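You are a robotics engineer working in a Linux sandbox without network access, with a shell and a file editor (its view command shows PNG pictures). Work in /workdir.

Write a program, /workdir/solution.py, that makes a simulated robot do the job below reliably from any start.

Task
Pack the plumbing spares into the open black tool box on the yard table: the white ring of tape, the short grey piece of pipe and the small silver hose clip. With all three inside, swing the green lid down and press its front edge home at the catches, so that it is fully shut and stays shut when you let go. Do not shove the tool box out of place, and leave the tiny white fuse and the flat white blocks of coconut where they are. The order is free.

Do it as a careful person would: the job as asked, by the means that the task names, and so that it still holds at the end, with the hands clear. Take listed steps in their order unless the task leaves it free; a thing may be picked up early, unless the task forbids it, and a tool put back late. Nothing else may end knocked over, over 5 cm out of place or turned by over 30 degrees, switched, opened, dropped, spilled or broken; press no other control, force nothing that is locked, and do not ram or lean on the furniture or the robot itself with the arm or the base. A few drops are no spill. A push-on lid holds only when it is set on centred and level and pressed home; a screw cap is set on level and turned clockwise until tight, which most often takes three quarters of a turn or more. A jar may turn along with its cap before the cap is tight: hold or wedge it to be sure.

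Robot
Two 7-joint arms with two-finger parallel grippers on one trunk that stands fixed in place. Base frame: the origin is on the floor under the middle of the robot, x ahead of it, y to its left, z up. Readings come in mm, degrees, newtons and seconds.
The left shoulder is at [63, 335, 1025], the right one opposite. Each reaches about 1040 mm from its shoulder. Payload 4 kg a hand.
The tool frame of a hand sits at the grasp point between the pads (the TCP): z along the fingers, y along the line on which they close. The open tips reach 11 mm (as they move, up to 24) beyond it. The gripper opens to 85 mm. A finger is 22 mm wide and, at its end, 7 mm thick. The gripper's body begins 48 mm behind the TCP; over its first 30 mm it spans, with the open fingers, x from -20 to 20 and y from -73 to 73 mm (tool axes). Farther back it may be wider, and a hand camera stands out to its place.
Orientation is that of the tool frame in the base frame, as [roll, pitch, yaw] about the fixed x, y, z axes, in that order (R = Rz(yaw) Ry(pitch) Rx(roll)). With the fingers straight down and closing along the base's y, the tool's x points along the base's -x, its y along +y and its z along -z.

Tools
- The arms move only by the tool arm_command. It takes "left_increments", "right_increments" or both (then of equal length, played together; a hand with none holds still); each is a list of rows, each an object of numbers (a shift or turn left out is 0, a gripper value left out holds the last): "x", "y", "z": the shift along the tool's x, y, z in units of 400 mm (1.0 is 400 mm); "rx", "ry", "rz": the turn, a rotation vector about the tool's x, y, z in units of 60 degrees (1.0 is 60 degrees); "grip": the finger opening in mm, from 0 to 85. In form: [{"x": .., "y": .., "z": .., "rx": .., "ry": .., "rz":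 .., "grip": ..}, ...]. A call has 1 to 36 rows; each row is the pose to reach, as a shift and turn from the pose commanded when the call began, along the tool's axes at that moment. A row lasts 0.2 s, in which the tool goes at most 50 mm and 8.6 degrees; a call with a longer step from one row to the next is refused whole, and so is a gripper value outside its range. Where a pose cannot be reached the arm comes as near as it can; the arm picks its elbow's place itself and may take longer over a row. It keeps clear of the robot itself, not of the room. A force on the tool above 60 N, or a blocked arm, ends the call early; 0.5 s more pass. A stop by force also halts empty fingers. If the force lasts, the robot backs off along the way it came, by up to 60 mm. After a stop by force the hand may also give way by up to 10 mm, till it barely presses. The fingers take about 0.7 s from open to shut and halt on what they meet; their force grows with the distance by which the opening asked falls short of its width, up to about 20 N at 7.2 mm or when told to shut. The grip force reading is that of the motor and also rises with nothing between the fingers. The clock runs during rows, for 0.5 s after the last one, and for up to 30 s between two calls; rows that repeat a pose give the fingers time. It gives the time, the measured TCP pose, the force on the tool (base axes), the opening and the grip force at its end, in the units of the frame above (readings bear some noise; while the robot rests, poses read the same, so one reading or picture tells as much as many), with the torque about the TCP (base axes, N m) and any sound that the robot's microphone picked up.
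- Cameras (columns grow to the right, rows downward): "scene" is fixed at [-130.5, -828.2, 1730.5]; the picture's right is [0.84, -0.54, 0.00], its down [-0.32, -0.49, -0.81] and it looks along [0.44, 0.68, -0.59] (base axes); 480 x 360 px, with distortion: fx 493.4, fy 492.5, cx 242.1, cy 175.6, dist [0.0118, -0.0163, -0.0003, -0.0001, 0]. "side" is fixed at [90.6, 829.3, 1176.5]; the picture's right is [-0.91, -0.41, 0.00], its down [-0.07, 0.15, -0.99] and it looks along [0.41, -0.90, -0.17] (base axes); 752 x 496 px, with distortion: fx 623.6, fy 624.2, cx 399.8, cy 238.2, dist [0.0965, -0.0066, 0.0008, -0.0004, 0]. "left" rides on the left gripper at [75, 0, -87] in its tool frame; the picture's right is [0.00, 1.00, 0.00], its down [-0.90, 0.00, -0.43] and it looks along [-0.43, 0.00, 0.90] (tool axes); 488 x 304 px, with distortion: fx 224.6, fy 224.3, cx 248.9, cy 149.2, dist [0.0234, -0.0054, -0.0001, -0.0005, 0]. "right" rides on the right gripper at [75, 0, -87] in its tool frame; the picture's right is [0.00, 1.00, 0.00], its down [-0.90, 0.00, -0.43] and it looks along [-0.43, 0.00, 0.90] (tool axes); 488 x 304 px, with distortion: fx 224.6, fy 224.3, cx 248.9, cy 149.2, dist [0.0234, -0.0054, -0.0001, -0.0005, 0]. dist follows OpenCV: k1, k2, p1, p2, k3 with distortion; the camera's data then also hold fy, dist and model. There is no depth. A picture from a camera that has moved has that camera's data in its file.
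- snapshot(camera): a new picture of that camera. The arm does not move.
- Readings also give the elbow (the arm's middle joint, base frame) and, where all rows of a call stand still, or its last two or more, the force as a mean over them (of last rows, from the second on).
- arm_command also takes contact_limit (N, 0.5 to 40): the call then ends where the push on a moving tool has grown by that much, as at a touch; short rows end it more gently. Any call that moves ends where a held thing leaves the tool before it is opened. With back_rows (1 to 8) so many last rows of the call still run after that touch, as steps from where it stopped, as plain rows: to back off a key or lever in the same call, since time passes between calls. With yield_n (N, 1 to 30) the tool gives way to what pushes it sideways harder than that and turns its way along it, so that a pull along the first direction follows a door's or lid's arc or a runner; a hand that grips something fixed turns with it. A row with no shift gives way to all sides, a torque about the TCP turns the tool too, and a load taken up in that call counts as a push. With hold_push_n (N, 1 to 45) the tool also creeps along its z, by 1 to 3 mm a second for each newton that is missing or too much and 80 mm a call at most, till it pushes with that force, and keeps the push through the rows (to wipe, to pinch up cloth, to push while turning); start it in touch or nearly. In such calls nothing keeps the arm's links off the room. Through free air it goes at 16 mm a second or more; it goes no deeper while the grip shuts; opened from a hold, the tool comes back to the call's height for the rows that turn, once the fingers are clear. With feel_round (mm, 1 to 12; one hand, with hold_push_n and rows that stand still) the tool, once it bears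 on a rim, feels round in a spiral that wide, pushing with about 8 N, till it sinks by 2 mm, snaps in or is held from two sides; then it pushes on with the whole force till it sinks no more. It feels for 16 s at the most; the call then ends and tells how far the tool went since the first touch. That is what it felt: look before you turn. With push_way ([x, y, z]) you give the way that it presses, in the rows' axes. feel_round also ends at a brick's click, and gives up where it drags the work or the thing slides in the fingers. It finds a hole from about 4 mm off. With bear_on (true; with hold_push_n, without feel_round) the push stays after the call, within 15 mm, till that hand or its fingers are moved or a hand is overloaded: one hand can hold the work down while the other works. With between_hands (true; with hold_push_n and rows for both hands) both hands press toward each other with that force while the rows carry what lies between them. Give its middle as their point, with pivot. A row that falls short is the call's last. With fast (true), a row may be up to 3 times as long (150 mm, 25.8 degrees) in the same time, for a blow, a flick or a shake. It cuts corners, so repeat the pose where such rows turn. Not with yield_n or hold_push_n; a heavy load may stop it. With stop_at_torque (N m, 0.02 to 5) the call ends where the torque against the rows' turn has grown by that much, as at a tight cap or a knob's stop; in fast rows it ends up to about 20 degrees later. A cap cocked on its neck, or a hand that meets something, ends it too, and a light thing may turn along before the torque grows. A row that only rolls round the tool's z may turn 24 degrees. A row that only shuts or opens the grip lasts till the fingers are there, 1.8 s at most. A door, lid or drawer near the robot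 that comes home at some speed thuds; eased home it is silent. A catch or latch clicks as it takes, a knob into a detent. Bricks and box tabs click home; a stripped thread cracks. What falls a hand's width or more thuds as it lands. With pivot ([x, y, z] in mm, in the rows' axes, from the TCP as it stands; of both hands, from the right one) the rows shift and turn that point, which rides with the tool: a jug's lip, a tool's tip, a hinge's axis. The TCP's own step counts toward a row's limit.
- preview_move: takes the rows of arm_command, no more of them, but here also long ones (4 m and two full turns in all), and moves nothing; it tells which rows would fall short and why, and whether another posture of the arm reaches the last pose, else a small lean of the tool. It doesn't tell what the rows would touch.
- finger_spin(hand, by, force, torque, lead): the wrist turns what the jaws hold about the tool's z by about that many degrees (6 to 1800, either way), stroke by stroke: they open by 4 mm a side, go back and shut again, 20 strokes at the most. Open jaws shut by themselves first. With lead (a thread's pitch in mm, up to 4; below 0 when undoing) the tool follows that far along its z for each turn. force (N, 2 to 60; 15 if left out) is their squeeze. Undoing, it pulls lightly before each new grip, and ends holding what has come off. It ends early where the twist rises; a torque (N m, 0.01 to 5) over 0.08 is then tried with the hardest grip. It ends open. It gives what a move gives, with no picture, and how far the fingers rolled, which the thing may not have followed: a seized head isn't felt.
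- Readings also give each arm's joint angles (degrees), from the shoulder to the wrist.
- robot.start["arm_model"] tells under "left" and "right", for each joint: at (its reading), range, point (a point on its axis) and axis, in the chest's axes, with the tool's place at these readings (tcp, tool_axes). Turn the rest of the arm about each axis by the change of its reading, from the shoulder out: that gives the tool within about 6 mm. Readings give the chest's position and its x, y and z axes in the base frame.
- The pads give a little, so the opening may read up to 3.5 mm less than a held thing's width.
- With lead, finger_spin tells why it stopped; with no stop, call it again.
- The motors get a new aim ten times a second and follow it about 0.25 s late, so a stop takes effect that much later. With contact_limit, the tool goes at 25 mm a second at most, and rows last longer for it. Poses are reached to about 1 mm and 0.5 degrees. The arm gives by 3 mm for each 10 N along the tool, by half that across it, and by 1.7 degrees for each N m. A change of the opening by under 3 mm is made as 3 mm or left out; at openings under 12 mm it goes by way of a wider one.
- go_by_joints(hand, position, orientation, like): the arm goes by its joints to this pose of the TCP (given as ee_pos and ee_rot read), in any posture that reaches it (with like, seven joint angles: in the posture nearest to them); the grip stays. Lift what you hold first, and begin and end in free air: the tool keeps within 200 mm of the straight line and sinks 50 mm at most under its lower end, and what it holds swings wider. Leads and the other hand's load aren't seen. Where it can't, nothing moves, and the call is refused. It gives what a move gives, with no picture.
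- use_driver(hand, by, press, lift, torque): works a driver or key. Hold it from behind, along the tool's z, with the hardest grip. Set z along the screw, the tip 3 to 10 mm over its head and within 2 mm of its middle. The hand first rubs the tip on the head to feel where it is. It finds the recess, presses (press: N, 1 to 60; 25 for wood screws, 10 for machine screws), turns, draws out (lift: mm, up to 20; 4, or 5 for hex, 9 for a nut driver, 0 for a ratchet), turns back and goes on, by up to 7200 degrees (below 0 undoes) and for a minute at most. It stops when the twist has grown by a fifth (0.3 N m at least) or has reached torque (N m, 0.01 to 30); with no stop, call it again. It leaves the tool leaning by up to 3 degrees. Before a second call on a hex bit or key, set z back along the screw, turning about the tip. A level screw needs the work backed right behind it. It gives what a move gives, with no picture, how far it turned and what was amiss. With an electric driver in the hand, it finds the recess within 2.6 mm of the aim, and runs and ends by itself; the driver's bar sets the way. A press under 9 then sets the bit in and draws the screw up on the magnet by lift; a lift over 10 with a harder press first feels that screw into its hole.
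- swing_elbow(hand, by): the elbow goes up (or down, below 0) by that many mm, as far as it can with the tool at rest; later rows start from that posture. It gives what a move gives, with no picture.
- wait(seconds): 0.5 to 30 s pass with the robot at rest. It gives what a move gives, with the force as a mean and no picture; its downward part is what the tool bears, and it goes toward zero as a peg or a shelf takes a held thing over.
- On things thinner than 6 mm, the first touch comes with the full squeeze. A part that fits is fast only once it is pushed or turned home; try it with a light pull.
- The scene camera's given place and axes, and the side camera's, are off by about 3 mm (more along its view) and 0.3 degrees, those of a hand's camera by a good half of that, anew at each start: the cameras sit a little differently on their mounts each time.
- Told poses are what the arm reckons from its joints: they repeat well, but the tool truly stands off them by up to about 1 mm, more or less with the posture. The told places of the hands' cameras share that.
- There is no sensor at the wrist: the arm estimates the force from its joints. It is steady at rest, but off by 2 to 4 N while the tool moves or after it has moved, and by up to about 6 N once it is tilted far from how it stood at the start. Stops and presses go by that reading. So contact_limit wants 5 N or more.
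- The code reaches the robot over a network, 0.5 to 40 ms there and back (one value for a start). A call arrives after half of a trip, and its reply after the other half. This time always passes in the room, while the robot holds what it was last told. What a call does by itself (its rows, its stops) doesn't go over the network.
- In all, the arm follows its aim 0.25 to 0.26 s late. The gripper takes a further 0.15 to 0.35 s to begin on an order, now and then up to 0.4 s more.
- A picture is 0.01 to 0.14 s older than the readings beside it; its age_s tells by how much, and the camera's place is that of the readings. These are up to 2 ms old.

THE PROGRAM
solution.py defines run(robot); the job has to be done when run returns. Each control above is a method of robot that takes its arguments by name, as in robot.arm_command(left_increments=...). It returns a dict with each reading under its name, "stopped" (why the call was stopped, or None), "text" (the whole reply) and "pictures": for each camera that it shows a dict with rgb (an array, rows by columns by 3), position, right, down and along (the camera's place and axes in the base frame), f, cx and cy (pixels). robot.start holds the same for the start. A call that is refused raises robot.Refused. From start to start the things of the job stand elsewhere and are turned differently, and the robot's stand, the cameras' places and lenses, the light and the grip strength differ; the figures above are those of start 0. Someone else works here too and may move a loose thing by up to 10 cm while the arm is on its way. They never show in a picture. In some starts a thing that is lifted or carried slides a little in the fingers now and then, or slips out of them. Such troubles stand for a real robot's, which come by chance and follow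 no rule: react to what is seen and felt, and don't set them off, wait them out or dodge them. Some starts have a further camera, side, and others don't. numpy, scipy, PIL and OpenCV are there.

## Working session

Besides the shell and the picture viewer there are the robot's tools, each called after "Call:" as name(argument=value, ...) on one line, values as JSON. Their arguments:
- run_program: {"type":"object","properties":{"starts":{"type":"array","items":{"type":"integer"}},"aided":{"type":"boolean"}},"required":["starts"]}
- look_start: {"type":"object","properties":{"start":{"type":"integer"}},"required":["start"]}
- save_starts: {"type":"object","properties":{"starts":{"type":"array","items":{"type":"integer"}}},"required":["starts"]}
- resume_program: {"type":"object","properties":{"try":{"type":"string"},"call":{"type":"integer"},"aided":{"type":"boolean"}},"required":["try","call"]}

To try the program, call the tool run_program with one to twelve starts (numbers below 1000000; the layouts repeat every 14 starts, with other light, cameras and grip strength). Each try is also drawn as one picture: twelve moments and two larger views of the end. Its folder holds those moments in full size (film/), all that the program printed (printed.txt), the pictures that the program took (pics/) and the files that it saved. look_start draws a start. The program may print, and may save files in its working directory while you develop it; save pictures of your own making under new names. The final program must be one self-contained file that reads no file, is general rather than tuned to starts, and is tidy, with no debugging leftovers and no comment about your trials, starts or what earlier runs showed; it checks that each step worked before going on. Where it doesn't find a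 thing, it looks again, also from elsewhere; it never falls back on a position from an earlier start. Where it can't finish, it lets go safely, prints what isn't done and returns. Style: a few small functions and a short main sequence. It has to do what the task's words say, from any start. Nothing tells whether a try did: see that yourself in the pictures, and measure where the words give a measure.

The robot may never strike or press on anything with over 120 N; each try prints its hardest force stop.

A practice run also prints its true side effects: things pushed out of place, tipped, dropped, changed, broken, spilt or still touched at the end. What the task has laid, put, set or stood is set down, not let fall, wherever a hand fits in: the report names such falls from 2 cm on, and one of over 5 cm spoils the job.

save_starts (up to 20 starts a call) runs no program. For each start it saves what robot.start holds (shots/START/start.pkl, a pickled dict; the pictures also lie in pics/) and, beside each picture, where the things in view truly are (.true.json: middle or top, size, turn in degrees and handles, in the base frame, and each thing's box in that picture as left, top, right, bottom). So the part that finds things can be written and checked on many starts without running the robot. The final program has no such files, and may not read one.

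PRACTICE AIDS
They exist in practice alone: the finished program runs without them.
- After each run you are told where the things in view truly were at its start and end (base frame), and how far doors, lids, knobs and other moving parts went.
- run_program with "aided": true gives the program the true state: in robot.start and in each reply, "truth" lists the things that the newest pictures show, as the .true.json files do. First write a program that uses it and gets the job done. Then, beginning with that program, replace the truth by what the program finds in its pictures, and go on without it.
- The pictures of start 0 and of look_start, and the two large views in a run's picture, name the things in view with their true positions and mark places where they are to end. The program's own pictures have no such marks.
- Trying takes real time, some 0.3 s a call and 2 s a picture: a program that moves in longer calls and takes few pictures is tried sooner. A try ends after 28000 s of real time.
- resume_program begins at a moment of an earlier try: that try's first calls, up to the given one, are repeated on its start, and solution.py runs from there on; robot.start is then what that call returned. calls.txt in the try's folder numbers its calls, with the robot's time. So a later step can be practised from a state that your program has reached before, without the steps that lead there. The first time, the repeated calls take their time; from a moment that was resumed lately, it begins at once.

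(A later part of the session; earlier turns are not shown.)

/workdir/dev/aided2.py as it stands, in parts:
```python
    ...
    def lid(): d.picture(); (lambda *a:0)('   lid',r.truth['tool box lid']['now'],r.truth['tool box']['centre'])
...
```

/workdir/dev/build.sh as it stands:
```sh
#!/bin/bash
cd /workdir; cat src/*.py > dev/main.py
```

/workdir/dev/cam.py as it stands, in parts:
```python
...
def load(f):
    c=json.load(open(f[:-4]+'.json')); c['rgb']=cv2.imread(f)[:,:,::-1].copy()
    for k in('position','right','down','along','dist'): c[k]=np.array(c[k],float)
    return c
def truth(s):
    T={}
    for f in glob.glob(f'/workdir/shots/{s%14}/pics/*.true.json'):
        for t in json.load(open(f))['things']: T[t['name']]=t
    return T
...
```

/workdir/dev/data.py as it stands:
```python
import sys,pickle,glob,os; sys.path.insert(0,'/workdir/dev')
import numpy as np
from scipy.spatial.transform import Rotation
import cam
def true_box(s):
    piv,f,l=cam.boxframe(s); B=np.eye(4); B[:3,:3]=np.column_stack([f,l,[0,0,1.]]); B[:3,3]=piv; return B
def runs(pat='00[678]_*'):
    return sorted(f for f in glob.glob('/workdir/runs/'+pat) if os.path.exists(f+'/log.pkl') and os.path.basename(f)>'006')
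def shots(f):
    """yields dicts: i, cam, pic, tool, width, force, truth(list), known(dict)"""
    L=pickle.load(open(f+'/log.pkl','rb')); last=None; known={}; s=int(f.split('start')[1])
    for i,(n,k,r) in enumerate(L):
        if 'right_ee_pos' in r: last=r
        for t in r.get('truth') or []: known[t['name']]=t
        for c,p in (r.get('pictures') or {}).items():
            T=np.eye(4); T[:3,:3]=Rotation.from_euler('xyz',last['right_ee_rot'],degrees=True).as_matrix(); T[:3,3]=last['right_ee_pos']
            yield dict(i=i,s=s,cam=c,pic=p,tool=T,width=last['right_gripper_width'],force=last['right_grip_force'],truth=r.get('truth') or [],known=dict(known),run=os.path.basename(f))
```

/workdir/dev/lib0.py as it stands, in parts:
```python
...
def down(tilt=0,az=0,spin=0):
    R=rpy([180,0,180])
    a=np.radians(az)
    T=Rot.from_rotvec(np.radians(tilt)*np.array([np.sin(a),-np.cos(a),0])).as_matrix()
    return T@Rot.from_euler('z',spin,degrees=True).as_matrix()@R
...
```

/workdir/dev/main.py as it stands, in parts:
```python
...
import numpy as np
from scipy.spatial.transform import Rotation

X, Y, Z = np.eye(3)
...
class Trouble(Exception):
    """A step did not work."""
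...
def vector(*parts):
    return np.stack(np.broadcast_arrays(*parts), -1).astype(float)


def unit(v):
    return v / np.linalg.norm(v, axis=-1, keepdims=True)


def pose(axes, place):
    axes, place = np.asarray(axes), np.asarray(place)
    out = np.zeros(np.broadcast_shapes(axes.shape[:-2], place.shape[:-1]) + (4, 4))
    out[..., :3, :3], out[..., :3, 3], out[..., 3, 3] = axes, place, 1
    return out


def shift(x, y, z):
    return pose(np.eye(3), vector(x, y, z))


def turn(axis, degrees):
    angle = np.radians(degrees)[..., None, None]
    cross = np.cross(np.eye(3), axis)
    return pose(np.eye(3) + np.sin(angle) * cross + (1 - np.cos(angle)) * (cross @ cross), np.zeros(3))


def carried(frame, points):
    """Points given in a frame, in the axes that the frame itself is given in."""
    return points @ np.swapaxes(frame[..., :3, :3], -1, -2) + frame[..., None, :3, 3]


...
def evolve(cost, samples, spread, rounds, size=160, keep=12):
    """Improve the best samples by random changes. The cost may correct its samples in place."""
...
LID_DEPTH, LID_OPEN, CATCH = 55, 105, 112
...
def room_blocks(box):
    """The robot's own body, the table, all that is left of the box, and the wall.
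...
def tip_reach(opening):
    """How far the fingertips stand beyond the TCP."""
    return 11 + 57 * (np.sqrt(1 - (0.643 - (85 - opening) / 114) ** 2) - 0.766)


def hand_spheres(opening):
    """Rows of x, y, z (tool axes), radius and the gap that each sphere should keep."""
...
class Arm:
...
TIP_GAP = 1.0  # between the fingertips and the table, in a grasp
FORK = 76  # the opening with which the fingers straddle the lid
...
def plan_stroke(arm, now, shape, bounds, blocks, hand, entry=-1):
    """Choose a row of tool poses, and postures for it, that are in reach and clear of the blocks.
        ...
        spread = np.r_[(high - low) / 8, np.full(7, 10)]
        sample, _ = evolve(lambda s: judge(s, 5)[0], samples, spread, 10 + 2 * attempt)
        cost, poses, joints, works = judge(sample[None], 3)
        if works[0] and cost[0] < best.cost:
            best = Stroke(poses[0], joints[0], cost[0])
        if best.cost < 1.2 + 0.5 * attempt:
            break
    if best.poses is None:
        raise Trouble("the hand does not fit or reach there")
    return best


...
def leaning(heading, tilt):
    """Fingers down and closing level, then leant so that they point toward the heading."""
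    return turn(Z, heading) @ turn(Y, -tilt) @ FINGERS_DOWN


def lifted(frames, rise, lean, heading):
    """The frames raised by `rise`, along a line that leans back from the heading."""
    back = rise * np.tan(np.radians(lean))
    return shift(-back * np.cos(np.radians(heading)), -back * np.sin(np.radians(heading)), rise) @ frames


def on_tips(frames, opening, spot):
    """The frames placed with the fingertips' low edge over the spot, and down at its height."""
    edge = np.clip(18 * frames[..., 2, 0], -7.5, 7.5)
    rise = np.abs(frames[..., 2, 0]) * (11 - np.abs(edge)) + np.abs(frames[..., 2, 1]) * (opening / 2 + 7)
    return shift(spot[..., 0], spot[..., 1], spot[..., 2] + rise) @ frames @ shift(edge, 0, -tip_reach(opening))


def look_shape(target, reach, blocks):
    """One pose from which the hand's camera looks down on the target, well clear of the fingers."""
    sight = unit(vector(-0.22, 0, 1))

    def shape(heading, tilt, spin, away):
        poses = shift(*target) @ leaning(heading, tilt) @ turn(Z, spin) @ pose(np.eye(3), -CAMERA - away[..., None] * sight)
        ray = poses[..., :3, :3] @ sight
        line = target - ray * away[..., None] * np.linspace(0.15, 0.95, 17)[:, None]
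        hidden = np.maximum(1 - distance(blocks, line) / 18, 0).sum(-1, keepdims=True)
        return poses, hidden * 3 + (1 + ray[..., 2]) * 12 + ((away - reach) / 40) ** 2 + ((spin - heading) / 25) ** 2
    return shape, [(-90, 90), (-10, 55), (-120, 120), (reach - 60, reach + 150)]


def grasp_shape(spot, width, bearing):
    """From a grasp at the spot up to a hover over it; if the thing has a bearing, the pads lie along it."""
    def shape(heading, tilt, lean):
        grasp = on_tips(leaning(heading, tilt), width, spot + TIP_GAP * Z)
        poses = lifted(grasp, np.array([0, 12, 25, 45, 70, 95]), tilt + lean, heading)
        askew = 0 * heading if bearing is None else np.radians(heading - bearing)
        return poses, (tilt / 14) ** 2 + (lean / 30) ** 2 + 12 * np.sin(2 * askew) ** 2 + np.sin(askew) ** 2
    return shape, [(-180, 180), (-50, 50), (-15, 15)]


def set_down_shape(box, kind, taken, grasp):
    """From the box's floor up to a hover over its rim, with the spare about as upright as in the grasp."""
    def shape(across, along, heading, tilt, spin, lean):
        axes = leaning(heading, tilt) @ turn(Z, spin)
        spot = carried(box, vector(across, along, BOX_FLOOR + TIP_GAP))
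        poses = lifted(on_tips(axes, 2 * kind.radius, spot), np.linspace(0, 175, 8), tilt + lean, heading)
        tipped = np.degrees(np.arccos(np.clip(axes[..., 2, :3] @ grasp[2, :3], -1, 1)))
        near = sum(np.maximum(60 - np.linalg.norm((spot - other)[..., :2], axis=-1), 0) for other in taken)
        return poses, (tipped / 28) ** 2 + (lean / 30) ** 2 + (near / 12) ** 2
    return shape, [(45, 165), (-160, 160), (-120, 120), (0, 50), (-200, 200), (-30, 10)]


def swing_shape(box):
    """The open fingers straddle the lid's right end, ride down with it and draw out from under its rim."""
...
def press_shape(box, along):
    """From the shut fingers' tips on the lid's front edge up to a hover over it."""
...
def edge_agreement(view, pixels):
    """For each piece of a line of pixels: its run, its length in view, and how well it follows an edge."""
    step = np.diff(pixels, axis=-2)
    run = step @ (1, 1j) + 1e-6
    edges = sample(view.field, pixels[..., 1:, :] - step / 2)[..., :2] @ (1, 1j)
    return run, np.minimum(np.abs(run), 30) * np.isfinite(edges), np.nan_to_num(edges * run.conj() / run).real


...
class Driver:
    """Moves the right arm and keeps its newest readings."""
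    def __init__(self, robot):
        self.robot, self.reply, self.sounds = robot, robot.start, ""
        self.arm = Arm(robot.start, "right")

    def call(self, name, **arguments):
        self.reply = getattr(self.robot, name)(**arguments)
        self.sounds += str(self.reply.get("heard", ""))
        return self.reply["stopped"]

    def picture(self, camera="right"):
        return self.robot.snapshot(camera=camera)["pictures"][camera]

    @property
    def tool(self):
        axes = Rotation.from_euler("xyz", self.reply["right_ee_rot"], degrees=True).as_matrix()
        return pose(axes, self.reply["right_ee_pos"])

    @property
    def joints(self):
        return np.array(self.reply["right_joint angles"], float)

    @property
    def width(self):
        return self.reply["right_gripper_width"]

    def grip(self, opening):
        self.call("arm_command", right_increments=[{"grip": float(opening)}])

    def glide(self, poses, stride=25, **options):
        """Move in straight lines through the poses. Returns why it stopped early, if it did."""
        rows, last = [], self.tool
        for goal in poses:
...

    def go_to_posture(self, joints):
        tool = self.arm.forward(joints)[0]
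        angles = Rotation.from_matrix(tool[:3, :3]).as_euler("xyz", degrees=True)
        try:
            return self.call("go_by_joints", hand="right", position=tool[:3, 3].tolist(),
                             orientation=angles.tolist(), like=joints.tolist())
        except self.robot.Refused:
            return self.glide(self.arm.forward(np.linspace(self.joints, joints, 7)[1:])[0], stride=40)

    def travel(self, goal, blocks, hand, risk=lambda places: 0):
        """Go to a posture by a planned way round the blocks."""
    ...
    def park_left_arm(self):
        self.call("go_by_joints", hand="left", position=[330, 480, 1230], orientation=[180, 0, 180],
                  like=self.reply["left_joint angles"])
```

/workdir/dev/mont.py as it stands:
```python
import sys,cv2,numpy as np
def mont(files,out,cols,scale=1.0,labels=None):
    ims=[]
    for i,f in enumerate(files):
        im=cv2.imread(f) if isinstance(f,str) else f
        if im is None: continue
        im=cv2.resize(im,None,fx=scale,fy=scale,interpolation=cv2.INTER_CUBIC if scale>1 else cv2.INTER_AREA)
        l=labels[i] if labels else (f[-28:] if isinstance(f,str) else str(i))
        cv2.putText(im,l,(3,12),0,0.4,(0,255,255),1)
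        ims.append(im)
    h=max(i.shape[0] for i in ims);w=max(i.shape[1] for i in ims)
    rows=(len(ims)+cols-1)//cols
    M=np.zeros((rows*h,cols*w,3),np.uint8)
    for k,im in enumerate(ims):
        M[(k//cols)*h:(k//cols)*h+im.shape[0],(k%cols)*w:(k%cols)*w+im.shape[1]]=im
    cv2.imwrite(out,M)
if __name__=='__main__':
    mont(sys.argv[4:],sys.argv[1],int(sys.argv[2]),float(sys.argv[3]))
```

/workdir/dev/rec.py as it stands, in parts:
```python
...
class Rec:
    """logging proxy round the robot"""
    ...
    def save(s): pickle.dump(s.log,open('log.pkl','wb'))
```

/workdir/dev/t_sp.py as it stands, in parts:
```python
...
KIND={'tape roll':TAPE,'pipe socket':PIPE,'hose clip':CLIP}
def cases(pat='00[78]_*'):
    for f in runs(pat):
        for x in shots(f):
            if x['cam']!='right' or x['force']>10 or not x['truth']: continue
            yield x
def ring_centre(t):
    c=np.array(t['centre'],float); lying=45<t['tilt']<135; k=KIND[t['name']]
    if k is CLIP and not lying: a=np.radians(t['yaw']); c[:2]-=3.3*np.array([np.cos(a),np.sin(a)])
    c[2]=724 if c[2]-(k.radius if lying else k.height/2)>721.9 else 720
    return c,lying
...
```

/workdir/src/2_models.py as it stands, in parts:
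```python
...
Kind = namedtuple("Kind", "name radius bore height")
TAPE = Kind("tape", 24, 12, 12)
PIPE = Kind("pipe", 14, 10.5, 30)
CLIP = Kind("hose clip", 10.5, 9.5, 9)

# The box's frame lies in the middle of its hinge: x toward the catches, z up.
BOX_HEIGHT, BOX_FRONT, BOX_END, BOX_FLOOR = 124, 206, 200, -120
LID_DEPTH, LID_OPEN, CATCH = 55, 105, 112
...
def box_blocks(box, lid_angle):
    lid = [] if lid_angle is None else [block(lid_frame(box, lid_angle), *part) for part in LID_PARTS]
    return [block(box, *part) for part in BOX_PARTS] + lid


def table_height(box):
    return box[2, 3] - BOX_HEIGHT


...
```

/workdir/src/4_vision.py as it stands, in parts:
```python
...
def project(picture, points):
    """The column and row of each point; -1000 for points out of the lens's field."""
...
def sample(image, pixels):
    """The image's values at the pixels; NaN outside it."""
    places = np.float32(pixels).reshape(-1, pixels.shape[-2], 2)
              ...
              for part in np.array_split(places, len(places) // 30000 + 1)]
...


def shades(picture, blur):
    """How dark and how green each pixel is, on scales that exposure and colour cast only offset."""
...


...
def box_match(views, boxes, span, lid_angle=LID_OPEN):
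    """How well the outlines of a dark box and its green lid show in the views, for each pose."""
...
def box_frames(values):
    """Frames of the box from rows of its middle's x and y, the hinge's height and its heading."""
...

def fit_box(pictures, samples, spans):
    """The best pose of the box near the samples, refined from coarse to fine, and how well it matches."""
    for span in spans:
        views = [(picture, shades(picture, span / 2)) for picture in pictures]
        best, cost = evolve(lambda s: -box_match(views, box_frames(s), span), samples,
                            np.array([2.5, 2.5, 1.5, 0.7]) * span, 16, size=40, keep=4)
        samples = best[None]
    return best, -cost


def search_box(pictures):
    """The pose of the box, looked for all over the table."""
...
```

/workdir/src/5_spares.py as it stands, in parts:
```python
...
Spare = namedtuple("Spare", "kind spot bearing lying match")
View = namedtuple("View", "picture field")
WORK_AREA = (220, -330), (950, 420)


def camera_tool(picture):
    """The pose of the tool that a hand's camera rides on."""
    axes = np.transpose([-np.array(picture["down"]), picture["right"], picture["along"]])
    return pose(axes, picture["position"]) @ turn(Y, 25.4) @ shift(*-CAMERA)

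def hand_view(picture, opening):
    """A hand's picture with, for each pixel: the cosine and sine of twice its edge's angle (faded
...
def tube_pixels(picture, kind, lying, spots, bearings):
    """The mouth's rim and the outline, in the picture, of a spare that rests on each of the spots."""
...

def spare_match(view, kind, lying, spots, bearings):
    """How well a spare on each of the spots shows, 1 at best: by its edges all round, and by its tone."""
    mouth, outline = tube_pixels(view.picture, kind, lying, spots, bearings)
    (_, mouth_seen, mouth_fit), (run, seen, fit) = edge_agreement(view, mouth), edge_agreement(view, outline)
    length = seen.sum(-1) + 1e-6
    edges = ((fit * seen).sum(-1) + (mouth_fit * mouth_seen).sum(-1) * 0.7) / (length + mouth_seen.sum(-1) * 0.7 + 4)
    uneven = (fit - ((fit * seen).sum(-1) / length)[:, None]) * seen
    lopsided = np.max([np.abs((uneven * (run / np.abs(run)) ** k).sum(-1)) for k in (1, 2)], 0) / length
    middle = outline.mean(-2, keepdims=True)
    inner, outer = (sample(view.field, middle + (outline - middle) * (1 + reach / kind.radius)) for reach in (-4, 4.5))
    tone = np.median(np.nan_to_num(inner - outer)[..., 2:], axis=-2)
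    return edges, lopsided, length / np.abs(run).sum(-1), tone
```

```bash
cd /workdir; python - <<'E'
s=open('src/5_spares.py').read()
s=s.replace('''    return edges, lopsided, length / np.abs(run).sum(-1), tone
''','''    low, high = np.moveaxis(np.array(TONES[kind])[np.int8(boxed)], 1, 0)
    in_view = np.minimum(length / np.abs(run).sum(-1) / 0.8, 1)
    return edges * in_view - 0.7 * lopsided - np.abs(tone - np.clip(tone, low, high)) @ (1, 3)


def hidden(blocks, eye, points):
    """Whether a block stands between the eye and each point."""
    found = np.zeros(len(points), bool)
    for inverse, half in blocks:
        origin = carried(inverse, eye[None])
        faces = (np.array([[-half], [half]]) - origin) / (carried(inverse, points) - origin + 1e-9)
        found |= np.maximum(faces.min(0).max(-1), 0) < np.minimum(faces.max(0).min(-1), 1)
    return found


def in_box(box, points):
    across, along, _ = carried(np.linalg.inv(box), points).T
    return (across > 0) & (across < BOX_FRONT) & (np.abs(along) < BOX_END)


def resting(box, places):
    """The spots at these x and y, on the table or on the box's floor."""
    spots = vector(places[:, 0], places[:, 1], table_height(box))
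    return spots + in_box(box, spots)[:, None] * (BOX_HEIGHT + BOX_FLOOR) * Z


def open_spots(picture, box, rise):
    """Spots all over the picture where a thing that high would be in plain view."""
    height, width = picture["rgb"].shape[:2]
    columns, rows = np.mgrid[0:width:3, 0:0.7 * height:3].reshape(2, -1)
    rays = vector((columns - picture["cx"]) / picture["f"], (rows - picture["cy"]) / picture["fy"], 1)
    rays = rays @ [picture["right"], picture["down"], picture["along"]]
    rays, eye = rays[unit(rays)[:, 2] < -0.55], np.array(picture["position"])
    spots = resting(box, eye + rays * (table_height(box) + rise - eye[2]) / rays[:, 2:])
    spots = spots[np.all((spots[:, :2] > WORK_AREA[0]) & (spots[:, :2] < WORK_AREA[1]), -1)]
    return spots[~hidden(box_blocks(box, LID_OPEN), eye, spots + rise * Z)]


def fit_spare(view, box, kind, lying, spots):
    """The best match for a spare near any of the spots."""
    def cost(samples):
        places = resting(box, samples)
        return -spare_match(view, kind, lying, places, samples[:, 2], in_box(box, places))

    samples = np.concatenate([vector(spots[:, 0], spots[:, 1], bearing) for bearing in (range(0, 180, 20) if lying else [0])])
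    costs = np.concatenate([cost(part) for part in np.array_split(samples, len(samples) // 2000 + 1)])
    best, lowest = evolve(cost, samples[np.argsort(costs)[:40]], np.array([2.5, 2.5, 10 * lying]), 8, size=160, keep=30)
    return Spare(kind, resting(box, best[None])[0], best[2], lying, -lowest)


def find_spares(view, box):
    """The spares that show anywhere in the view. Each one found is wiped out, lest part of it pass for the next."""
    view, found = View(view.picture, view.field.copy()), {}
    for kind in SPARES:
        spots = open_spots(view.picture, box, kind.height / 2)
        fits = [fit_spare(view, box, kind, lying, spots) for lying in {False, kind is PIPE} if len(spots)]
        spare = max(fits, key=lambda fit: fit.match, default=None)
        if spare and spare.match > SURE[kind]:
            outline = np.int32(tube_pixels(view.picture, kind, spare.lying, spare.spot[None], spare.bearing)[1].round())
            cv2.fillPoly(view.field, outline, [np.nan] * 4)
            cv2.polylines(view.field, outline, True, [np.nan] * 4, 3)
            found[kind] = spare
    return found
''')
s=s.replace("def spare_match(view, kind, lying, spots, bearings):","def spare_match(view, kind, lying, spots, bearings, boxed):")
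s=s.replace('''WORK_AREA = (220, -330), (950, 420)
''','''WORK_AREA = (220, -330), (950, 420)
SURE = {TAPE: 0.5, PIPE: 0.55, CLIP: 0.4}
# How much brighter and bluer a spare is than the ground round it, least and most: on wood, and in the box.
TONES = {TAPE: [[(0.28, 0.12), (2, 1)], [(0.45, -0.1), (2, 1)]],
         PIPE: [[(-0.6, 0.15), (0.22, 0.4)], [(-0.5, 0.03), (0.75, 0.2)]],
         CLIP: [[(-0.55, 0), (0.03, 0.15)], [(-0.4, -0.03), (0.2, 0.06)]]}
''')
open('src/5_spares.py','w').write(s)
s=open('src/2_models.py').read()
s=s.replace('''CLIP = Kind("hose clip", 10.5, 9.5, 9)
''','''CLIP = Kind("hose clip", 10.5, 9.5, 9)
SPARES = TAPE, PIPE, CLIP
''')
open('src/2_models.py','w').write(s)
E
bash dev/build.sh; cd dev; cat > t_see.py <<'E'
from t_sp import *
import pickle
part=int(sys.argv[1]); R=[]
for n,x in enumerate(cases(sys.argv[2] if len(sys.argv)>2 else '0[01]*')):
    if n%2!=part: continue
    if x['known']['tool box lid']['now']<100 or 73<x['width']<80: continue
    p=x['pic']
    if p['position'][2]<925: continue
    box=true_box(x['s']); v=hand_view(p,x['width']); t0=time.time(); f=find_spares(v,box); dt=time.time()-t0
    for name,k in KIND.items():
        t=[t for t in x['truth'] if t['name']==name and t['centre'][2]>715]; s=f.get(k); c=ly=None; clear=False
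        if t:
            c,ly=ring_centre(t[0]); px=tube_pixels(p,k,ly,c[None],0.)[1]
            clear=np.isfinite(sample(v.field,px)).all() and not hidden(box_blocks(box,105),np.array(p['position']),c+vector([-1,1,0,0],[0,0,-1,1],0)*k.radius).any() and unit(c-p['position'])[2]<-0.6
        at=s.spot if s else c
        if at is None: continue
        u,w=np.clip(project(p,at[None]+5*Z)[0].astype(int),0,(487,303))
        R.append(dict(run=x['run'],i=x['i'],kind=k.name,s=s,c=c,ly=ly,clear=clear,dist=np.linalg.norm(at-p['position']),dt=dt,crop=np.pad(p['rgb'],((40,40),(40,40),(0,0)))[w:w+80,u:u+80,::-1].copy()))
pickle.dump(R,open('/tmp/see%d.pkl'%part,'wb'))
E
cat > t_see2.py <<'E'
from t_sp import *
import pickle
R=pickle.load(open('/tmp/see0.pkl','rb'))+pickle.load(open('/tmp/see1.pkl','rb')); ims=[];lab=[]
print('time',np.mean([r['dt'] for r in R]))
for k in SPARES:
    A=[r for r in R if r['kind']==k.name and r['dist']<480]
    err=lambda r:np.linalg.norm((r['s'].spot-r['c'])[:2]) if r['c'] is not None else 99
    hit=[r for r in A if r['s'] and err(r)<10]; false=sorted([r for r in R if r['kind']==k.name and r['s'] and err(r)>=10],key=lambda r:-r['s'].match); miss=[r for r in A if not r['s'] and r['clear']]
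    print(k.name,'hit',len(hit),np.percentile([r['s'].match for r in hit],(0,3,10,50)),'err',np.percentile([err(r) for r in hit],(50,90,100)),'lying wrong',sum(r['s'].lying!=r['ly'] for r in hit),'miss',len(miss),'false',len(false),np.array([r['s'].match for r in false]))
    for tag,L in(('f',false[:20]),('m',miss[:8])):
        for r in L: ims.append(r['crop']); lab.append('%s%s%s %s/%d'%(tag,k.name[0],'%.2f'%r['s'].match if r['s'] else '',r['run'].split('start')[1],r['i']))
mont(ims,'/workdir/view/a.png',14,1.4,lab)
E
export OMP_NUM_THREADS=1 OPENBLAS_NUM_THREADS=1; time (python t_see.py 0 & python t_see.py 1; wait); python t_see2.py
```

```text
time 0.8035730147468192
tape hit 204 [0.51 0.62 0.83 0.93] err [2.12 4.33 5.83] lying wrong 0 miss 1 false 0 []
pipe hit 198 [0.56 0.58 0.66 0.78] err [2.32 4.59 7.88] lying wrong 0 miss 1 false 10 [0.6  0.58 0.58 0.57 0.56 0.56 0.56 0.56 0.55 0.55]
hose clip hit 171 [0.4  0.51 0.57 0.76] err [2.19 4.26 7.07] lying wrong 6 miss 5 false 19 [0.64 0.56 0.54 0.52 0.52 0.51 0.51 0.5  0.49 0.49 0.48 0.45 0.45 0.42 0.41 0.41 0.41 0.4  0.4 ]
real	2m12.286s
user	4m16.258s
sys	0m1.984s
```

View /workdir/view/a.png

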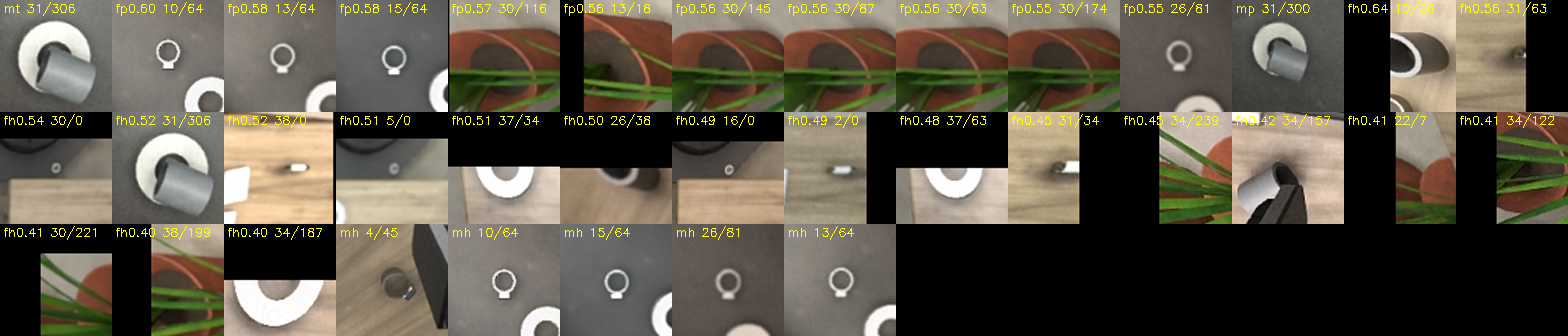

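```bash
cd /workdir/dev; cat > t_bear.py <<'E'
from t_sp import *
import pickle
R=pickle.load(open('/tmp/see0.pkl','rb'))+pickle.load(open('/tmp/see1.pkl','rb'))
by={(r['run'],r['i']):r for r in R if r['kind']=='hose clip' and r['s'] and r['c'] is not None and np.linalg.norm((r['s'].spot-r['c'])[:2])<8 and not r['ly'] and r['dist']<400}
B=np.arange(0,360,4.); E=[]; ims=[]
def A(v,s,out,half,z):
    line=np.concatenate([np.linspace(a,b,4) for a,b in(((12,-half,z),(out,-half,z)),((out,-half,z),(out,half,z)),((out,half,z),(12,half,z)))])
    run,seen,fit=edge_agreement(v,project(v.picture,carried(shift(*s.spot)@turn(Z,B),line)))
    return (fit*seen).sum(-1)/(seen.sum(-1)+1)
def Bm(v,s,z):
    P=vector(np.array([13.5,15.5])[:,None],[-4,-2,0,2,4],z).reshape(-1,3)
    t=sample(v.field,project(v.picture,carried(shift(*s.spot)@turn(Z,B),P)))[...,2:]
    d=np.nan_to_num(t-np.nanmedian(t,axis=(0,1)))
    return np.linalg.norm(d*(1,2),axis=-1).mean(-1)
for x in cases('0[01]*'):
    r=by.get((x['run'],x['i']))
    if not r: continue
    v=hand_view(x['pic'],x['width']); s=r['s']; t=[t for t in x['truth'] if t['name']=='hose clip'][0]
    S=[A(v,s,17.5,5.5,7),A(v,s,17,5,6),A(v,s,18,6,8),Bm(v,s,7),A(v,s,17.5,5.5,7)+2*Bm(v,s,7),A(v,s,17.5,5.5,7)+4*Bm(v,s,7)]
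    E.append([(B[q.argmax()]-t['yaw']+180)%360-180 for q in S]+[r['dist'],s.spot[2]>722])
    if abs(E[-1][4])>15: ims.append(r['crop'])
E=np.array(E)
for m in(E[:,-2]<260,E[:,-2]>=260):
  for ib in(0,1):
    e=np.abs(E[m&(E[:,-1]==ib)][:,:-2]); print(len(e),np.median(e,0),np.percentile(e,90,axis=0),(e>20).sum(0))
mont(ims,'/workdir/view/a.png',10,2)
E
python t_bear.py
```

```text
53 [2. 1. 2. 3. 2. 2.] [5.  4.8 4.8 7.8 5.  5. ] [0 0 0 1 1 1]
4 [4. 3. 4. 6. 4. 4.] [ 6.4  4.4  6.4 10.4  6.4  6.4] [0 0 0 0 0 0]
69 [2. 3. 3. 3. 2. 3.] [ 8.  12.2  7.   8.2  7.   7.2] [3 5 2 4 2 4]
36 [3.  3.  3.5 7.  4.  4. ] [12.5 12.  11.5 43.  15.5 15.5] [3 1 3 4 3 3]
```

```bash
cd /workdir; python - <<'E'
import re
def edit(path,*pairs):
    s=open(path).read()
    for a,b in pairs:
        assert s.count(a)==1,(path,a,s.count(a))
        s=s.replace(a,b)
    open(path,'w').write(s)
edit('src/1_geometry.py',("from scipy.spatial.transform import Rotation\n","from scipy.spatial import KDTree\nfrom scipy.spatial.transform import Rotation\n"))
edit('src/3_planning.py',
('''def look_shape(target''','''def shunning(shape, bounds, hand, clutter):
    """The shape with a further cost where the fingers, at its low end, come near the points of clutter."""
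    tree, fingers = KDTree(clutter), hand[hand[:, 2] > -30]

    def careful(*values):
        poses, cost = shape(*values)
        gaps = tree.query(carried(poses[:, :3], fingers[:, :3]), distance_upper_bound=25)[0] - fingers[:, 3]
        return poses, cost + (np.maximum(1 - gaps / 9, 0) ** 2).sum(-1).max(-1, keepdims=True) * 4
    return careful, bounds


def look_shape(target'''),
('''def grasp_shape(spot, width, bearing):
    """From a grasp at the spot up to a hover over it; if the thing has a bearing, the pads lie along it."""
    def shape(heading, tilt, lean):
        grasp = on_tips(leaning(heading, tilt), width, spot + TIP_GAP * Z)
        poses = lifted(grasp, np.array([0, 12, 25, 45, 70, 95]), tilt + lean, heading)
        askew = 0 * heading if bearing is None else np.radians(heading - bearing)
        return poses, (tilt / 14) ** 2 + (lean / 30) ** 2 + 12 * np.sin(2 * askew) ** 2 + np.sin(askew) ** 2
    return shape, [(-180, 180), (-50, 50), (-15, 15)]
''','''def grasp_shape(spare):
    """From a grasp of the spare up to a hover over it. Unless it is round from above, the pads lie along it."""
    def shape(heading, tilt, lean, aside):
        spot = spare.spot + vector(aside * np.cos(np.radians(heading)), aside * np.sin(np.radians(heading)), TIP_GAP)
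        grasp = on_tips(leaning(heading, tilt), 2 * spare.kind.radius, spot)
        poses = lifted(grasp, np.array([0, 12, 25, 45, 70, 95]), tilt + lean, heading)
        askew = np.radians(heading - spare.bearing) * (spare.lying or spare.kind is CLIP)
        return poses, ((tilt / 14) ** 2 + (lean / 30) ** 2 + (aside / 2) ** 2
                       + 12 * np.sin(2 * askew) ** 2 + np.sin(askew) ** 2)
    return shape, [(-180, 180), (-50, 50), (-15, 15), (-5, 5)]
'''),
('''def set_down_shape(box, kind, taken, grasp):''','''def set_down_shape(box, kind, grasp):'''),
('''        near = sum(np.maximum(60 - np.linalg.norm((spot - other)[..., :2], axis=-1), 0) for other in taken)
        return poses, (tipped / 28) ** 2 + (lean / 30) ** 2 + (near / 12) ** 2
''','''        return poses, (tipped / 28) ** 2 + (lean / 30) ** 2 + ((spot[..., 1] - box[1, 3] - 30) / 110) ** 2
'''))
edit('src/4_vision.py',
('''def fit_box(pictures, samples, spans):''','''def fit_box(pictures, samples, spans, height_known=False):'''),
('''np.array([2.5, 2.5, 1.5, 0.7]) * span''','''np.array([2.5, 2.5, 0 if height_known else 1.5, 0.7]) * span'''))
edit('src/5_spares.py',
('''    return Spare(kind, resting(box, best[None])[0], best[2], lying, -lowest)
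''','''    spot = resting(box, best[None])[0]
    return Spare(kind, spot, screw_bearing(view, spot) if kind is CLIP else best[2], lying, -lowest)
'''),
('''def fit_spare(view''','''def screw_bearing(view, spot):
    """The way in which the screw's housing stands out from a hose clip on the spot."""
    bearings = np.arange(0, 360, 4)
    outline = vector([12, 14, 16, 17.5] + [17.5] * 3 + [16, 14, 12], [-5.5] * 4 + [-2, 2] + [5.5] * 4, 7)
    _, seen, fit = edge_agreement(view, project(view.picture, carried(shift(*spot) @ turn(Z, bearings), outline)))
    return bearings[np.argmax((fit * seen).sum(-1) / (seen.sum(-1) + 1))]


def fit_spare(view'''),
('''    columns, rows = np.mgrid[0:width:3, 0:0.7 * height:3].reshape(2, -1)''','''    columns, rows = np.mgrid[20:width - 20:3, 12:0.7 * height:3].reshape(2, -1)'''),
('''def find_spares(view, box):
    """The spares that show anywhere in the view. Each one found is wiped out, lest part of it pass for the next."""
    view, found = View(view.picture, view.field.copy()), {}
    for kind in SPARES:
        spots = open_spots(view.picture, box, kind.height / 2)
        fits = [fit_spare(view, box, kind, lying, spots) for lying in {False, kind is PIPE} if len(spots)]
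        spare = max(fits, key=lambda fit: fit.match, default=None)
        if spare and spare.match > SURE[kind]:
''','''def find_spares(view, box, mistakes):
    """The spares that show in the view, other than at the spots of earlier mistakes.

    Each one found is blanked out in the view, lest a part of it pass for the next."""
    found = {}
    for kind in SPARES:
        spots = open_spots(view.picture, box, kind.height / 2)
        for mistake in mistakes:
            spots = spots[np.linalg.norm(spots - mistake.spot, axis=-1) > 15 * (mistake.kind is kind)]
        fits = [fit_spare(view, box, kind, lying, spots) for lying in (False, True) if (kind, lying) in SURE and len(spots)]
        spare = max((fit for fit in fits if fit.match > SURE[kind, fit.lying]), key=lambda fit: fit.match, default=None)
        if spare:
'''),
('''SURE = {TAPE: 0.5, PIPE: 0.55, CLIP: 0.4}
''','''SURE = {(TAPE, False): 0.5, (PIPE, False): 0.62, (PIPE, True): 0.52, (CLIP, False): 0.4}  # least match, by kind and lying
'''))
open('src/5_spares.py','a').write('''

def white_points(view, spot):
    """Points on the white things that lie round a spot on the table."""
    steps = np.arange(-72, 73, 4)
    tops = spot + vector(steps, steps[:, None], 16)
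    tones = sample(view.field, project(view.picture, tops))[..., 2:]
    white = tops[np.all(tones - np.nanmedian(tones, (0, 1)) > (0.25, 0.1), -1)]
    return np.r_[white, white - 11 * Z]


def spare_points(spare):
    """Points on a spare's sides."""
    reach = spare.kind.radius + 5 * (spare.lying or spare.kind is CLIP)
    ring = carried(turn(Z, np.arange(0, 360, 15)), vector([[reach], [reach / 2]], 0, np.arange(4, spare.kind.height + 2, 5)).reshape(-1, 3))
    return spare.spot + ring.reshape(-1, 3)

''')
edit('src/6_driver.py',
('''        self.robot, self.reply, self.sounds = robot, robot.start, ""
''','''        self.robot, self.reply, self.sounds, self.opening = robot, robot.start, "", 85
'''),
('''    def grip(self, opening):
        self.call("arm_command", right_increments=[{"grip": float(opening)}])
''','''    @property
    def holding(self):
        return self.opening == 0 and self.width > 8

    def view(self):
        return hand_view(self.picture(), self.width)

    def grip(self, opening):
        if opening != self.opening:
            self.opening = opening
            self.call("arm_command", right_increments=[{"grip": float(opening)}])
'''),
('''    def go_to_posture(self''','''    def rise_along(self, poses):
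        """Back out through those of the poses that are higher than the tool."""
        for _ in range(3):
            self.glide(poses[poses[:, 2, 3] > self.tool[2, 3] + 3])

    def go_to_posture(self'''))
open('src/7_job.py','w').write('''
# ---------------------------------------------------------------- the job

class Scene:
    """What is known of the box and the spares."""

    def __init__(self, place, pictures):
        self.place, self.pictures, self.height_known, self.lid = place, pictures, False, LID_OPEN
        self.spares, self.mistakes = {}, []

    @property
    def box(self):
        return box_frames(self.place)

    @property
    def blocks(self):
        return room_blocks(self.box) + box_blocks(self.box, self.lid)

    def refit(self, *pictures):
        self.pictures += pictures
        self.place = fit_box(self.pictures[-6:], self.place[None], (4, 2), self.height_known)[0]

    def note(self, view, sought=None):
        """Take note of the sought spare, and of others that show clearly. Returns the former, if it shows."""
        found = find_spares(view, self.box, self.mistakes)
        self.spares.update({kind: spare for kind, spare in found.items() if kind is sought or spare.match > 0.62})
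        return found.get(sought)

    def clutter(self, but):
        return np.concatenate([np.zeros((0, 3))] + [spare_points(spare) for spare in self.spares.values() if spare.kind is not but])

    def expect(self, kind, place):
        """Take a spare to be under the place, till it is seen."""
        self.spares[kind] = Spare(kind, resting(self.box, place[None])[0], 0, False, 0)

    def table_front(self):
        """A spot on the table, well in front of the box."""
        return vector(carried(self.box, vector([0, BOX_FRONT], 0, 0))[:, 0].min() - 140, self.place[1], table_height(self.box))


def look_at(driver, scene, target, reach):
    stroke = plan_stroke(driver.arm, driver.joints, *look_shape(target, reach, scene.blocks), scene.blocks, hand_spheres(85))
    driver.travel(stroke.joints[0], scene.blocks, hand_spheres(driver.width))
    driver.grip(85)
    return driver.view()


def find_box(driver):
    """Find the box from where the hands are, or else from further to the side; then measure it from near by."""
    pictures = driver.robot.start["pictures"]
    for aside in (90, -180, None):
        place, match = search_box(list(pictures.values()))
        if match > 1.2:
            break
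        if aside is None:
            raise Trouble("the open tool box was not found")
        driver.glide([shift(0, aside, 20) @ driver.tool])
        pictures = {camera: driver.picture(camera) for camera in ("scene", "right")}
    scene = Scene(place, [pictures[camera] for camera in ("left", "right") if camera in pictures])
    scene.refit(look_at(driver, scene, resting(scene.box, place[None])[0], 430).picture)
    view = look_at(driver, scene, scene.table_front(), 330)
    scene.refit(view.picture)
    scene.note(view)
    return scene


def search(driver, scene, kind):
    """Look for a spare where it should be, then ever farther round. Returns it and the view that shows it."""
    first = scene.spares[kind].spot if kind in scene.spares else scene.table_front()
    targets = resting(scene.box, np.mgrid[340:830:120, -110:380:120].reshape(2, -1).T)
    for target in [first, *targets[np.argsort(np.linalg.norm(targets - first, axis=-1))[:16]]]:
        try:
            view = look_at(driver, scene, target, 290)
        except Trouble:
            continue
        spare = scene.note(view, kind)
        if spare:
            return spare, view
    scene.mistakes.clear()
    raise Lost(f"the {kind.name} was not found")


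def plan_grasp(driver, scene, spare, view):
    """A grasp of the spare and the opening for it, with less room beside the fingers if need be."""
    clutter = np.r_[scene.clutter(but=spare.kind), white_points(view, spare.spot)]
    for room in (18, 10):
        opening = 2 * spare.kind.radius + room + 6 * (spare.kind is CLIP)
        hand = hand_spheres(opening)
        try:
            return plan_stroke(driver.arm, driver.joints, *shunning(*grasp_shape(spare), hand, clutter), scene.blocks, hand), opening
        except Trouble:
            continue
    raise Trouble(f"the {spare.kind.name} lies where the fingers cannot get at it")


def hover_over(driver, scene, spare, view):
    """Bring the open fingers over the spare. Returns the spare as seen from there, and the poses down to it."""
    for _ in range(3):
        stroke, opening = plan_grasp(driver, scene, spare, view)
        driver.grip(opening)
        driver.travel(stroke.joints[-1], scene.blocks, hand_spheres(opening))
        planned, view = spare, driver.view()
        spare = scene.note(view, planned.kind)
        if not spare:
            scene.mistakes.append(planned)
            break
        turned = abs(np.sin(np.radians(spare.bearing - planned.bearing)))
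        if np.linalg.norm(spare.spot - planned.spot) < 7 and turned < 0.2:
            return spare, shift(*spare.spot - planned.spot) @ stroke.poses
    raise Trouble(f"the {planned.kind.name} is not where it seemed to be")


def pick_up(driver, scene, spare, view):
    """Go down to the spare, feel for the ground beside it, grip it and lift it. Returns the pose of the grasp."""
    spare, poses = hover_over(driver, scene, spare, view)
    kind = spare.kind
    try:
        bumped = driver.glide(poses[:1:-1], stride=10, contact_limit=10)
        seen = fit_spare(driver.view(), scene.box, kind, spare.lying, spare.spot + np.mgrid[-4:5:2, -4:5:2, :1].reshape(3, -1).T)
        if bumped or seen.match < SURE[kind, spare.lying] - 0.15 or np.linalg.norm(seen.spot - spare.spot) > 6:
            raise Trouble(f"the {kind.name} is no longer under the fingers")
        poses = shift(*(seen.spot - spare.spot) / 2) @ poses
        touched = driver.glide([poses[1], poses[0], shift(0, 0, -16) @ poses[0]], stride=2, contact_limit=6)
        shorter = (tip_reach(2 * kind.radius) - tip_reach(driver.opening)) * -poses[0, 2, 2]
        higher = driver.tool[2, 3] - (poses[0, 2, 3] - TIP_GAP - shorter)
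        if not touched or higher > 7.5:
            raise Trouble(f"the fingers did not reach the ground beside the {kind.name}")
        poses = shift(0, 0, higher) @ poses
        driver.glide(poses[:1])
        driver.grip(0)
        if not -6 < driver.width - 2 * kind.radius < 13:
            driver.grip(2 * kind.radius + 18)
            raise Trouble(f"the fingers missed the {kind.name}")
        if not scene.height_known:
            scene.place[2], scene.height_known = scene.place[2] + higher, True
    finally:
        driver.rise_along(poses)
    return poses[0]


def put_in_box(driver, scene, kind, grasp):
    """Carry the held spare, low and over the table, into the box, and let go once it bears on the floor."""
    box, opening = scene.box, 2 * kind.radius + 18
    hand, load = hand_spheres(opening), [(0, 0, 12, kind.radius + 4, 15)]
    shape = shunning(*set_down_shape(box, kind, grasp), np.r_[hand, load], scene.clutter(but=kind))
    stroke = plan_stroke(driver.arm, driver.joints, *shape, scene.blocks, hand)

    def risk(places):
        return (np.maximum(box[1, 3] - places[..., 1], 0) / 50 + (places[..., 2] - table_height(box)) / 300).mean(-1)

    if driver.holding:
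        driver.travel(stroke.joints[-1], scene.blocks, np.r_[hand, load], risk)
    try:
        if not driver.holding or driver.glide(stroke.poses[-2:0:-1]):
            raise Trouble(f"the {kind.name} did not get down into the box")
        driver.glide([stroke.poses[0], shift(0, 0, -12) @ stroke.poses[0]], stride=2.5, contact_limit=6)
        driver.glide([shift(0, 0, 1) @ driver.tool])
        driver.grip(opening)
        scene.expect(kind, driver.tool[:3, 3])
    finally:
        if in_box(box, driver.tool[None, :3, 3])[0]:
            driver.rise_along(stroke.poses)


def pack(driver, scene, kind):
    """Put a spare into the box and see that it is there. One that slips is found and picked up again."""
    set_down, grasp = False, None
    for _ in range(10):
        try:
            if not driver.holding:
                spare, view = search(driver, scene, kind)
                if set_down and in_box(scene.box, spare.spot[None])[0]:
                    scene.pictures.append(view.picture)
                    return
                set_down, grasp = False, pick_up(driver, scene, spare, view)
            put_in_box(driver, scene, kind, grasp)
            set_down = True
        except Trouble as trouble:
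            print(f"Trying again: {trouble}.")
            driver.call("wait", seconds=2)
            if driver.opening == 0 and not driver.holding:
                scene.expect(kind, driver.tool[:3, 3])
    raise Trouble(f"the {kind.name} is not in the box")


def swing_lid(driver, scene):
    """Take the lid's end between the open fingers and lower it; see then whether it is down."""
    scene.refit()
    planned, hand = scene.box, hand_spheres(FORK)
    blocks = room_blocks(planned) + box_blocks(planned, None)
    stroke = plan_stroke(driver.arm, driver.joints, *swing_shape(planned), blocks, hand, entry=0)
    driver.grip(FORK)
    driver.travel(stroke.joints[0], scene.blocks, hand)
    scene.refit(driver.picture())
    poses = scene.box @ np.linalg.inv(planned) @ stroke.poses
    if driver.glide(poses[:4], stride=8, contact_limit=8):
        driver.glide(poses[:1])
        return
    driver.glide(poses[4:-2], stride=12)
    driver.glide(poses[-2:], stride=4)
    views = [(picture, shades(picture, 1.5)) for picture in (driver.picture("scene"), driver.picture())]
    scene.lid = max((2, LID_OPEN), key=lambda angle: box_match(views, scene.box[None], 3, angle)[0])


def press_catch(driver, scene, along, force):
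    """Press the lid's front edge down over a catch. Returns whether it ended as low as a shut lid."""
    hand = hand_spheres(0)
    blocks = room_blocks(scene.box) + box_blocks(scene.box, 0)
    stroke = plan_stroke(driver.arm, driver.joints, *press_shape(scene.box, along), blocks, hand)
    driver.travel(stroke.joints[-1], scene.blocks, hand)
    driver.glide(stroke.poses[-2:0:-1])
    touched = driver.glide([shift(0, 0, -20) @ stroke.poses[0]], stride=2, contact_limit=force)
    low = driver.tool[2, 3] < stroke.poses[0, 2, 3]
    driver.rise_along(stroke.poses)
    return touched and low


def shut_lid(driver, scene):
    driver.sounds = ""
    for _ in range(3):
        if scene.lid == LID_OPEN:
            swing_lid(driver, scene)
    if scene.lid == LID_OPEN:
        raise Trouble("the lid did not come down")
    driver.grip(0)
    right = -np.sign(scene.box[1, 1]) * CATCH
    for force in (14, 26, 38):
        pressed = [press_catch(driver, scene, along, force) for along in (right, -right)]
        if all(pressed) and "click" in driver.sounds:
            return
    raise Trouble("the catches did not take")


def let_go(driver):
    """Lower whatever is held till it bears on something, and open the fingers."""
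    if driver.holding:
        above = driver.tool
        driver.glide([shift(0, 0, -400) @ above], stride=10, contact_limit=7)
        driver.grip(min(driver.width + 12, 85))
        driver.glide([above])


def run(robot):
    driver = Driver(robot)
    to_do = [f"packing the {kind.name}" for kind in SPARES] + ["shutting the lid"]
    try:
        driver.park_left_arm()
        scene = find_box(driver)
        for kind in SPARES:
            pack(driver, scene, kind)
            to_do.pop(0)
        shut_lid(driver, scene)
        print("Done: all three spares are in the box, and its lid is latched.")
    except (Trouble, robot.Refused) as trouble:
        let_go(driver)
        print(f"Gave up, as {trouble}. Not done: {', '.join(to_do)}.")
''')
edit('src/7_job.py',('raise Lost(','raise Trouble('))
E
cat > dev/hook.py <<'E'

# ---- dev hook
import sys,time; sys.path.insert(0,'/workdir/dev')
from rec import Rec
np.set_printoptions(precision=1,suppress=True,linewidth=200)
NAME={TAPE:'tape roll',PIPE:'pipe socket',CLIP:'hose clip'}
R=None
def tbox():
    if 'tool box lid' not in R.truth or 'tool box' not in R.truth: return None
    L=R.truth['tool box lid']; ax=unit(np.array(L['axis'])); yaw=np.radians(R.truth['tool box']['yaw']); ax=unit(ax-np.array([np.cos(yaw),np.sin(yaw),0]))
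    f=np.cross(Z,ax); return pose(np.column_stack([f,np.cross(Z,f),Z]),L['pivot'])
def boxerr(b):
    t=tbox()
    if t is None: return b[:3,3]
    d=np.linalg.inv(t)@b; return np.r_[d[:3,3],np.degrees(np.arctan2(d[1,0],d[0,0]))]
def wrap(owner,name,after):
    f=owner[name] if isinstance(owner,dict) else getattr(owner,name)
    def g(*a,**k):
        t=time.process_time(); r=f(*a,**k); after(r,time.process_time()-t,*a,**k); return r
    if isinstance(owner,dict): owner[name]=g
    else: setattr(owner,name,g)
def sp(s):
    t=R.truth.get(NAME[s.kind]); e=''
    if t:
        c=np.array(t['centre'])
        if s.kind is CLIP: a=np.radians(t['yaw']); c[:2]-=3.3*np.array([np.cos(a),np.sin(a)])
        e=' e%.0f'%np.linalg.norm((c-s.spot)[:2])
    return '%s%s %.2f (%.0f,%.0f)%s'%(s.kind.name[0],'L'*int(s.lying),s.match,*s.spot[:2],e)
G=globals()
wrap(G,'search_box',lambda r,t,*a:print('search_box %.2f'%r[1],boxerr(box_frames(r[0]))))
wrap(Scene,'refit',lambda r,t,s,*a:print('[%d] refit'%R.n,boxerr(s.box)))
wrap(G,'find_spares',lambda r,t,*a:print('[%d]   see'%R.n,' | '.join(sp(s) for s in r.values())))
wrap(G,'fit_spare',lambda r,t,v,b,k,l,s:len(s)==25 and print('[%d]   low'%R.n,sp(r)))
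wrap(G,'plan_stroke',lambda r,t,*a,**k:(r.cost>5 or t>15) and print('    plan cost %.1f %.0fs n%d'%(r.cost,t,len(r.poses))))
wrap(G,'pick_up',lambda r,t,d,s,*a:print('[%d] picked w'%R.n,d.width,'z %.1f'%table_height(s.box),'tilt %.0f'%np.degrees(np.arccos(-r[2,2]))))
wrap(G,'box_match',lambda r,t,v,b,s,*a:a and print('  lid match',a,'%.2f'%r[0],R.truth.get('tool box lid',{}).get('now')))
wrap(G,'press_catch',lambda r,t,d,s,a,f:print('[%d] pressed'%R.n,f,bool(r),d.sounds))
_run=run
def run(robot):
    global R
    R=Rec(robot,verbose=False); t=time.process_time()
    try: _run(R)
    finally: R.save(); print('cpu %.0f s, robot %.0f s'%(time.process_time()-t,[r for n,k,r in R.log if 'time' in r][-1]['time']))
E
cat > dev/build.sh <<'E'
#!/bin/bash
cd /workdir; cat src/*.py > dev/main.py
if [ "$1" = dev ]; then cat dev/main.py dev/hook.py > solution.py; fi
if [ "$1" = final ]; then cp dev/main.py solution.py; fi
E
bash dev/build.sh dev; python -c "import solution"; python -c "
from scipy.spatial import KDTree; import numpy as np
print(KDTree(np.zeros((0,3))).query(np.zeros((2,2,3)),distance_upper_bound=25)[0])"
```

```text
[[inf inf]
 [inf inf]]
```

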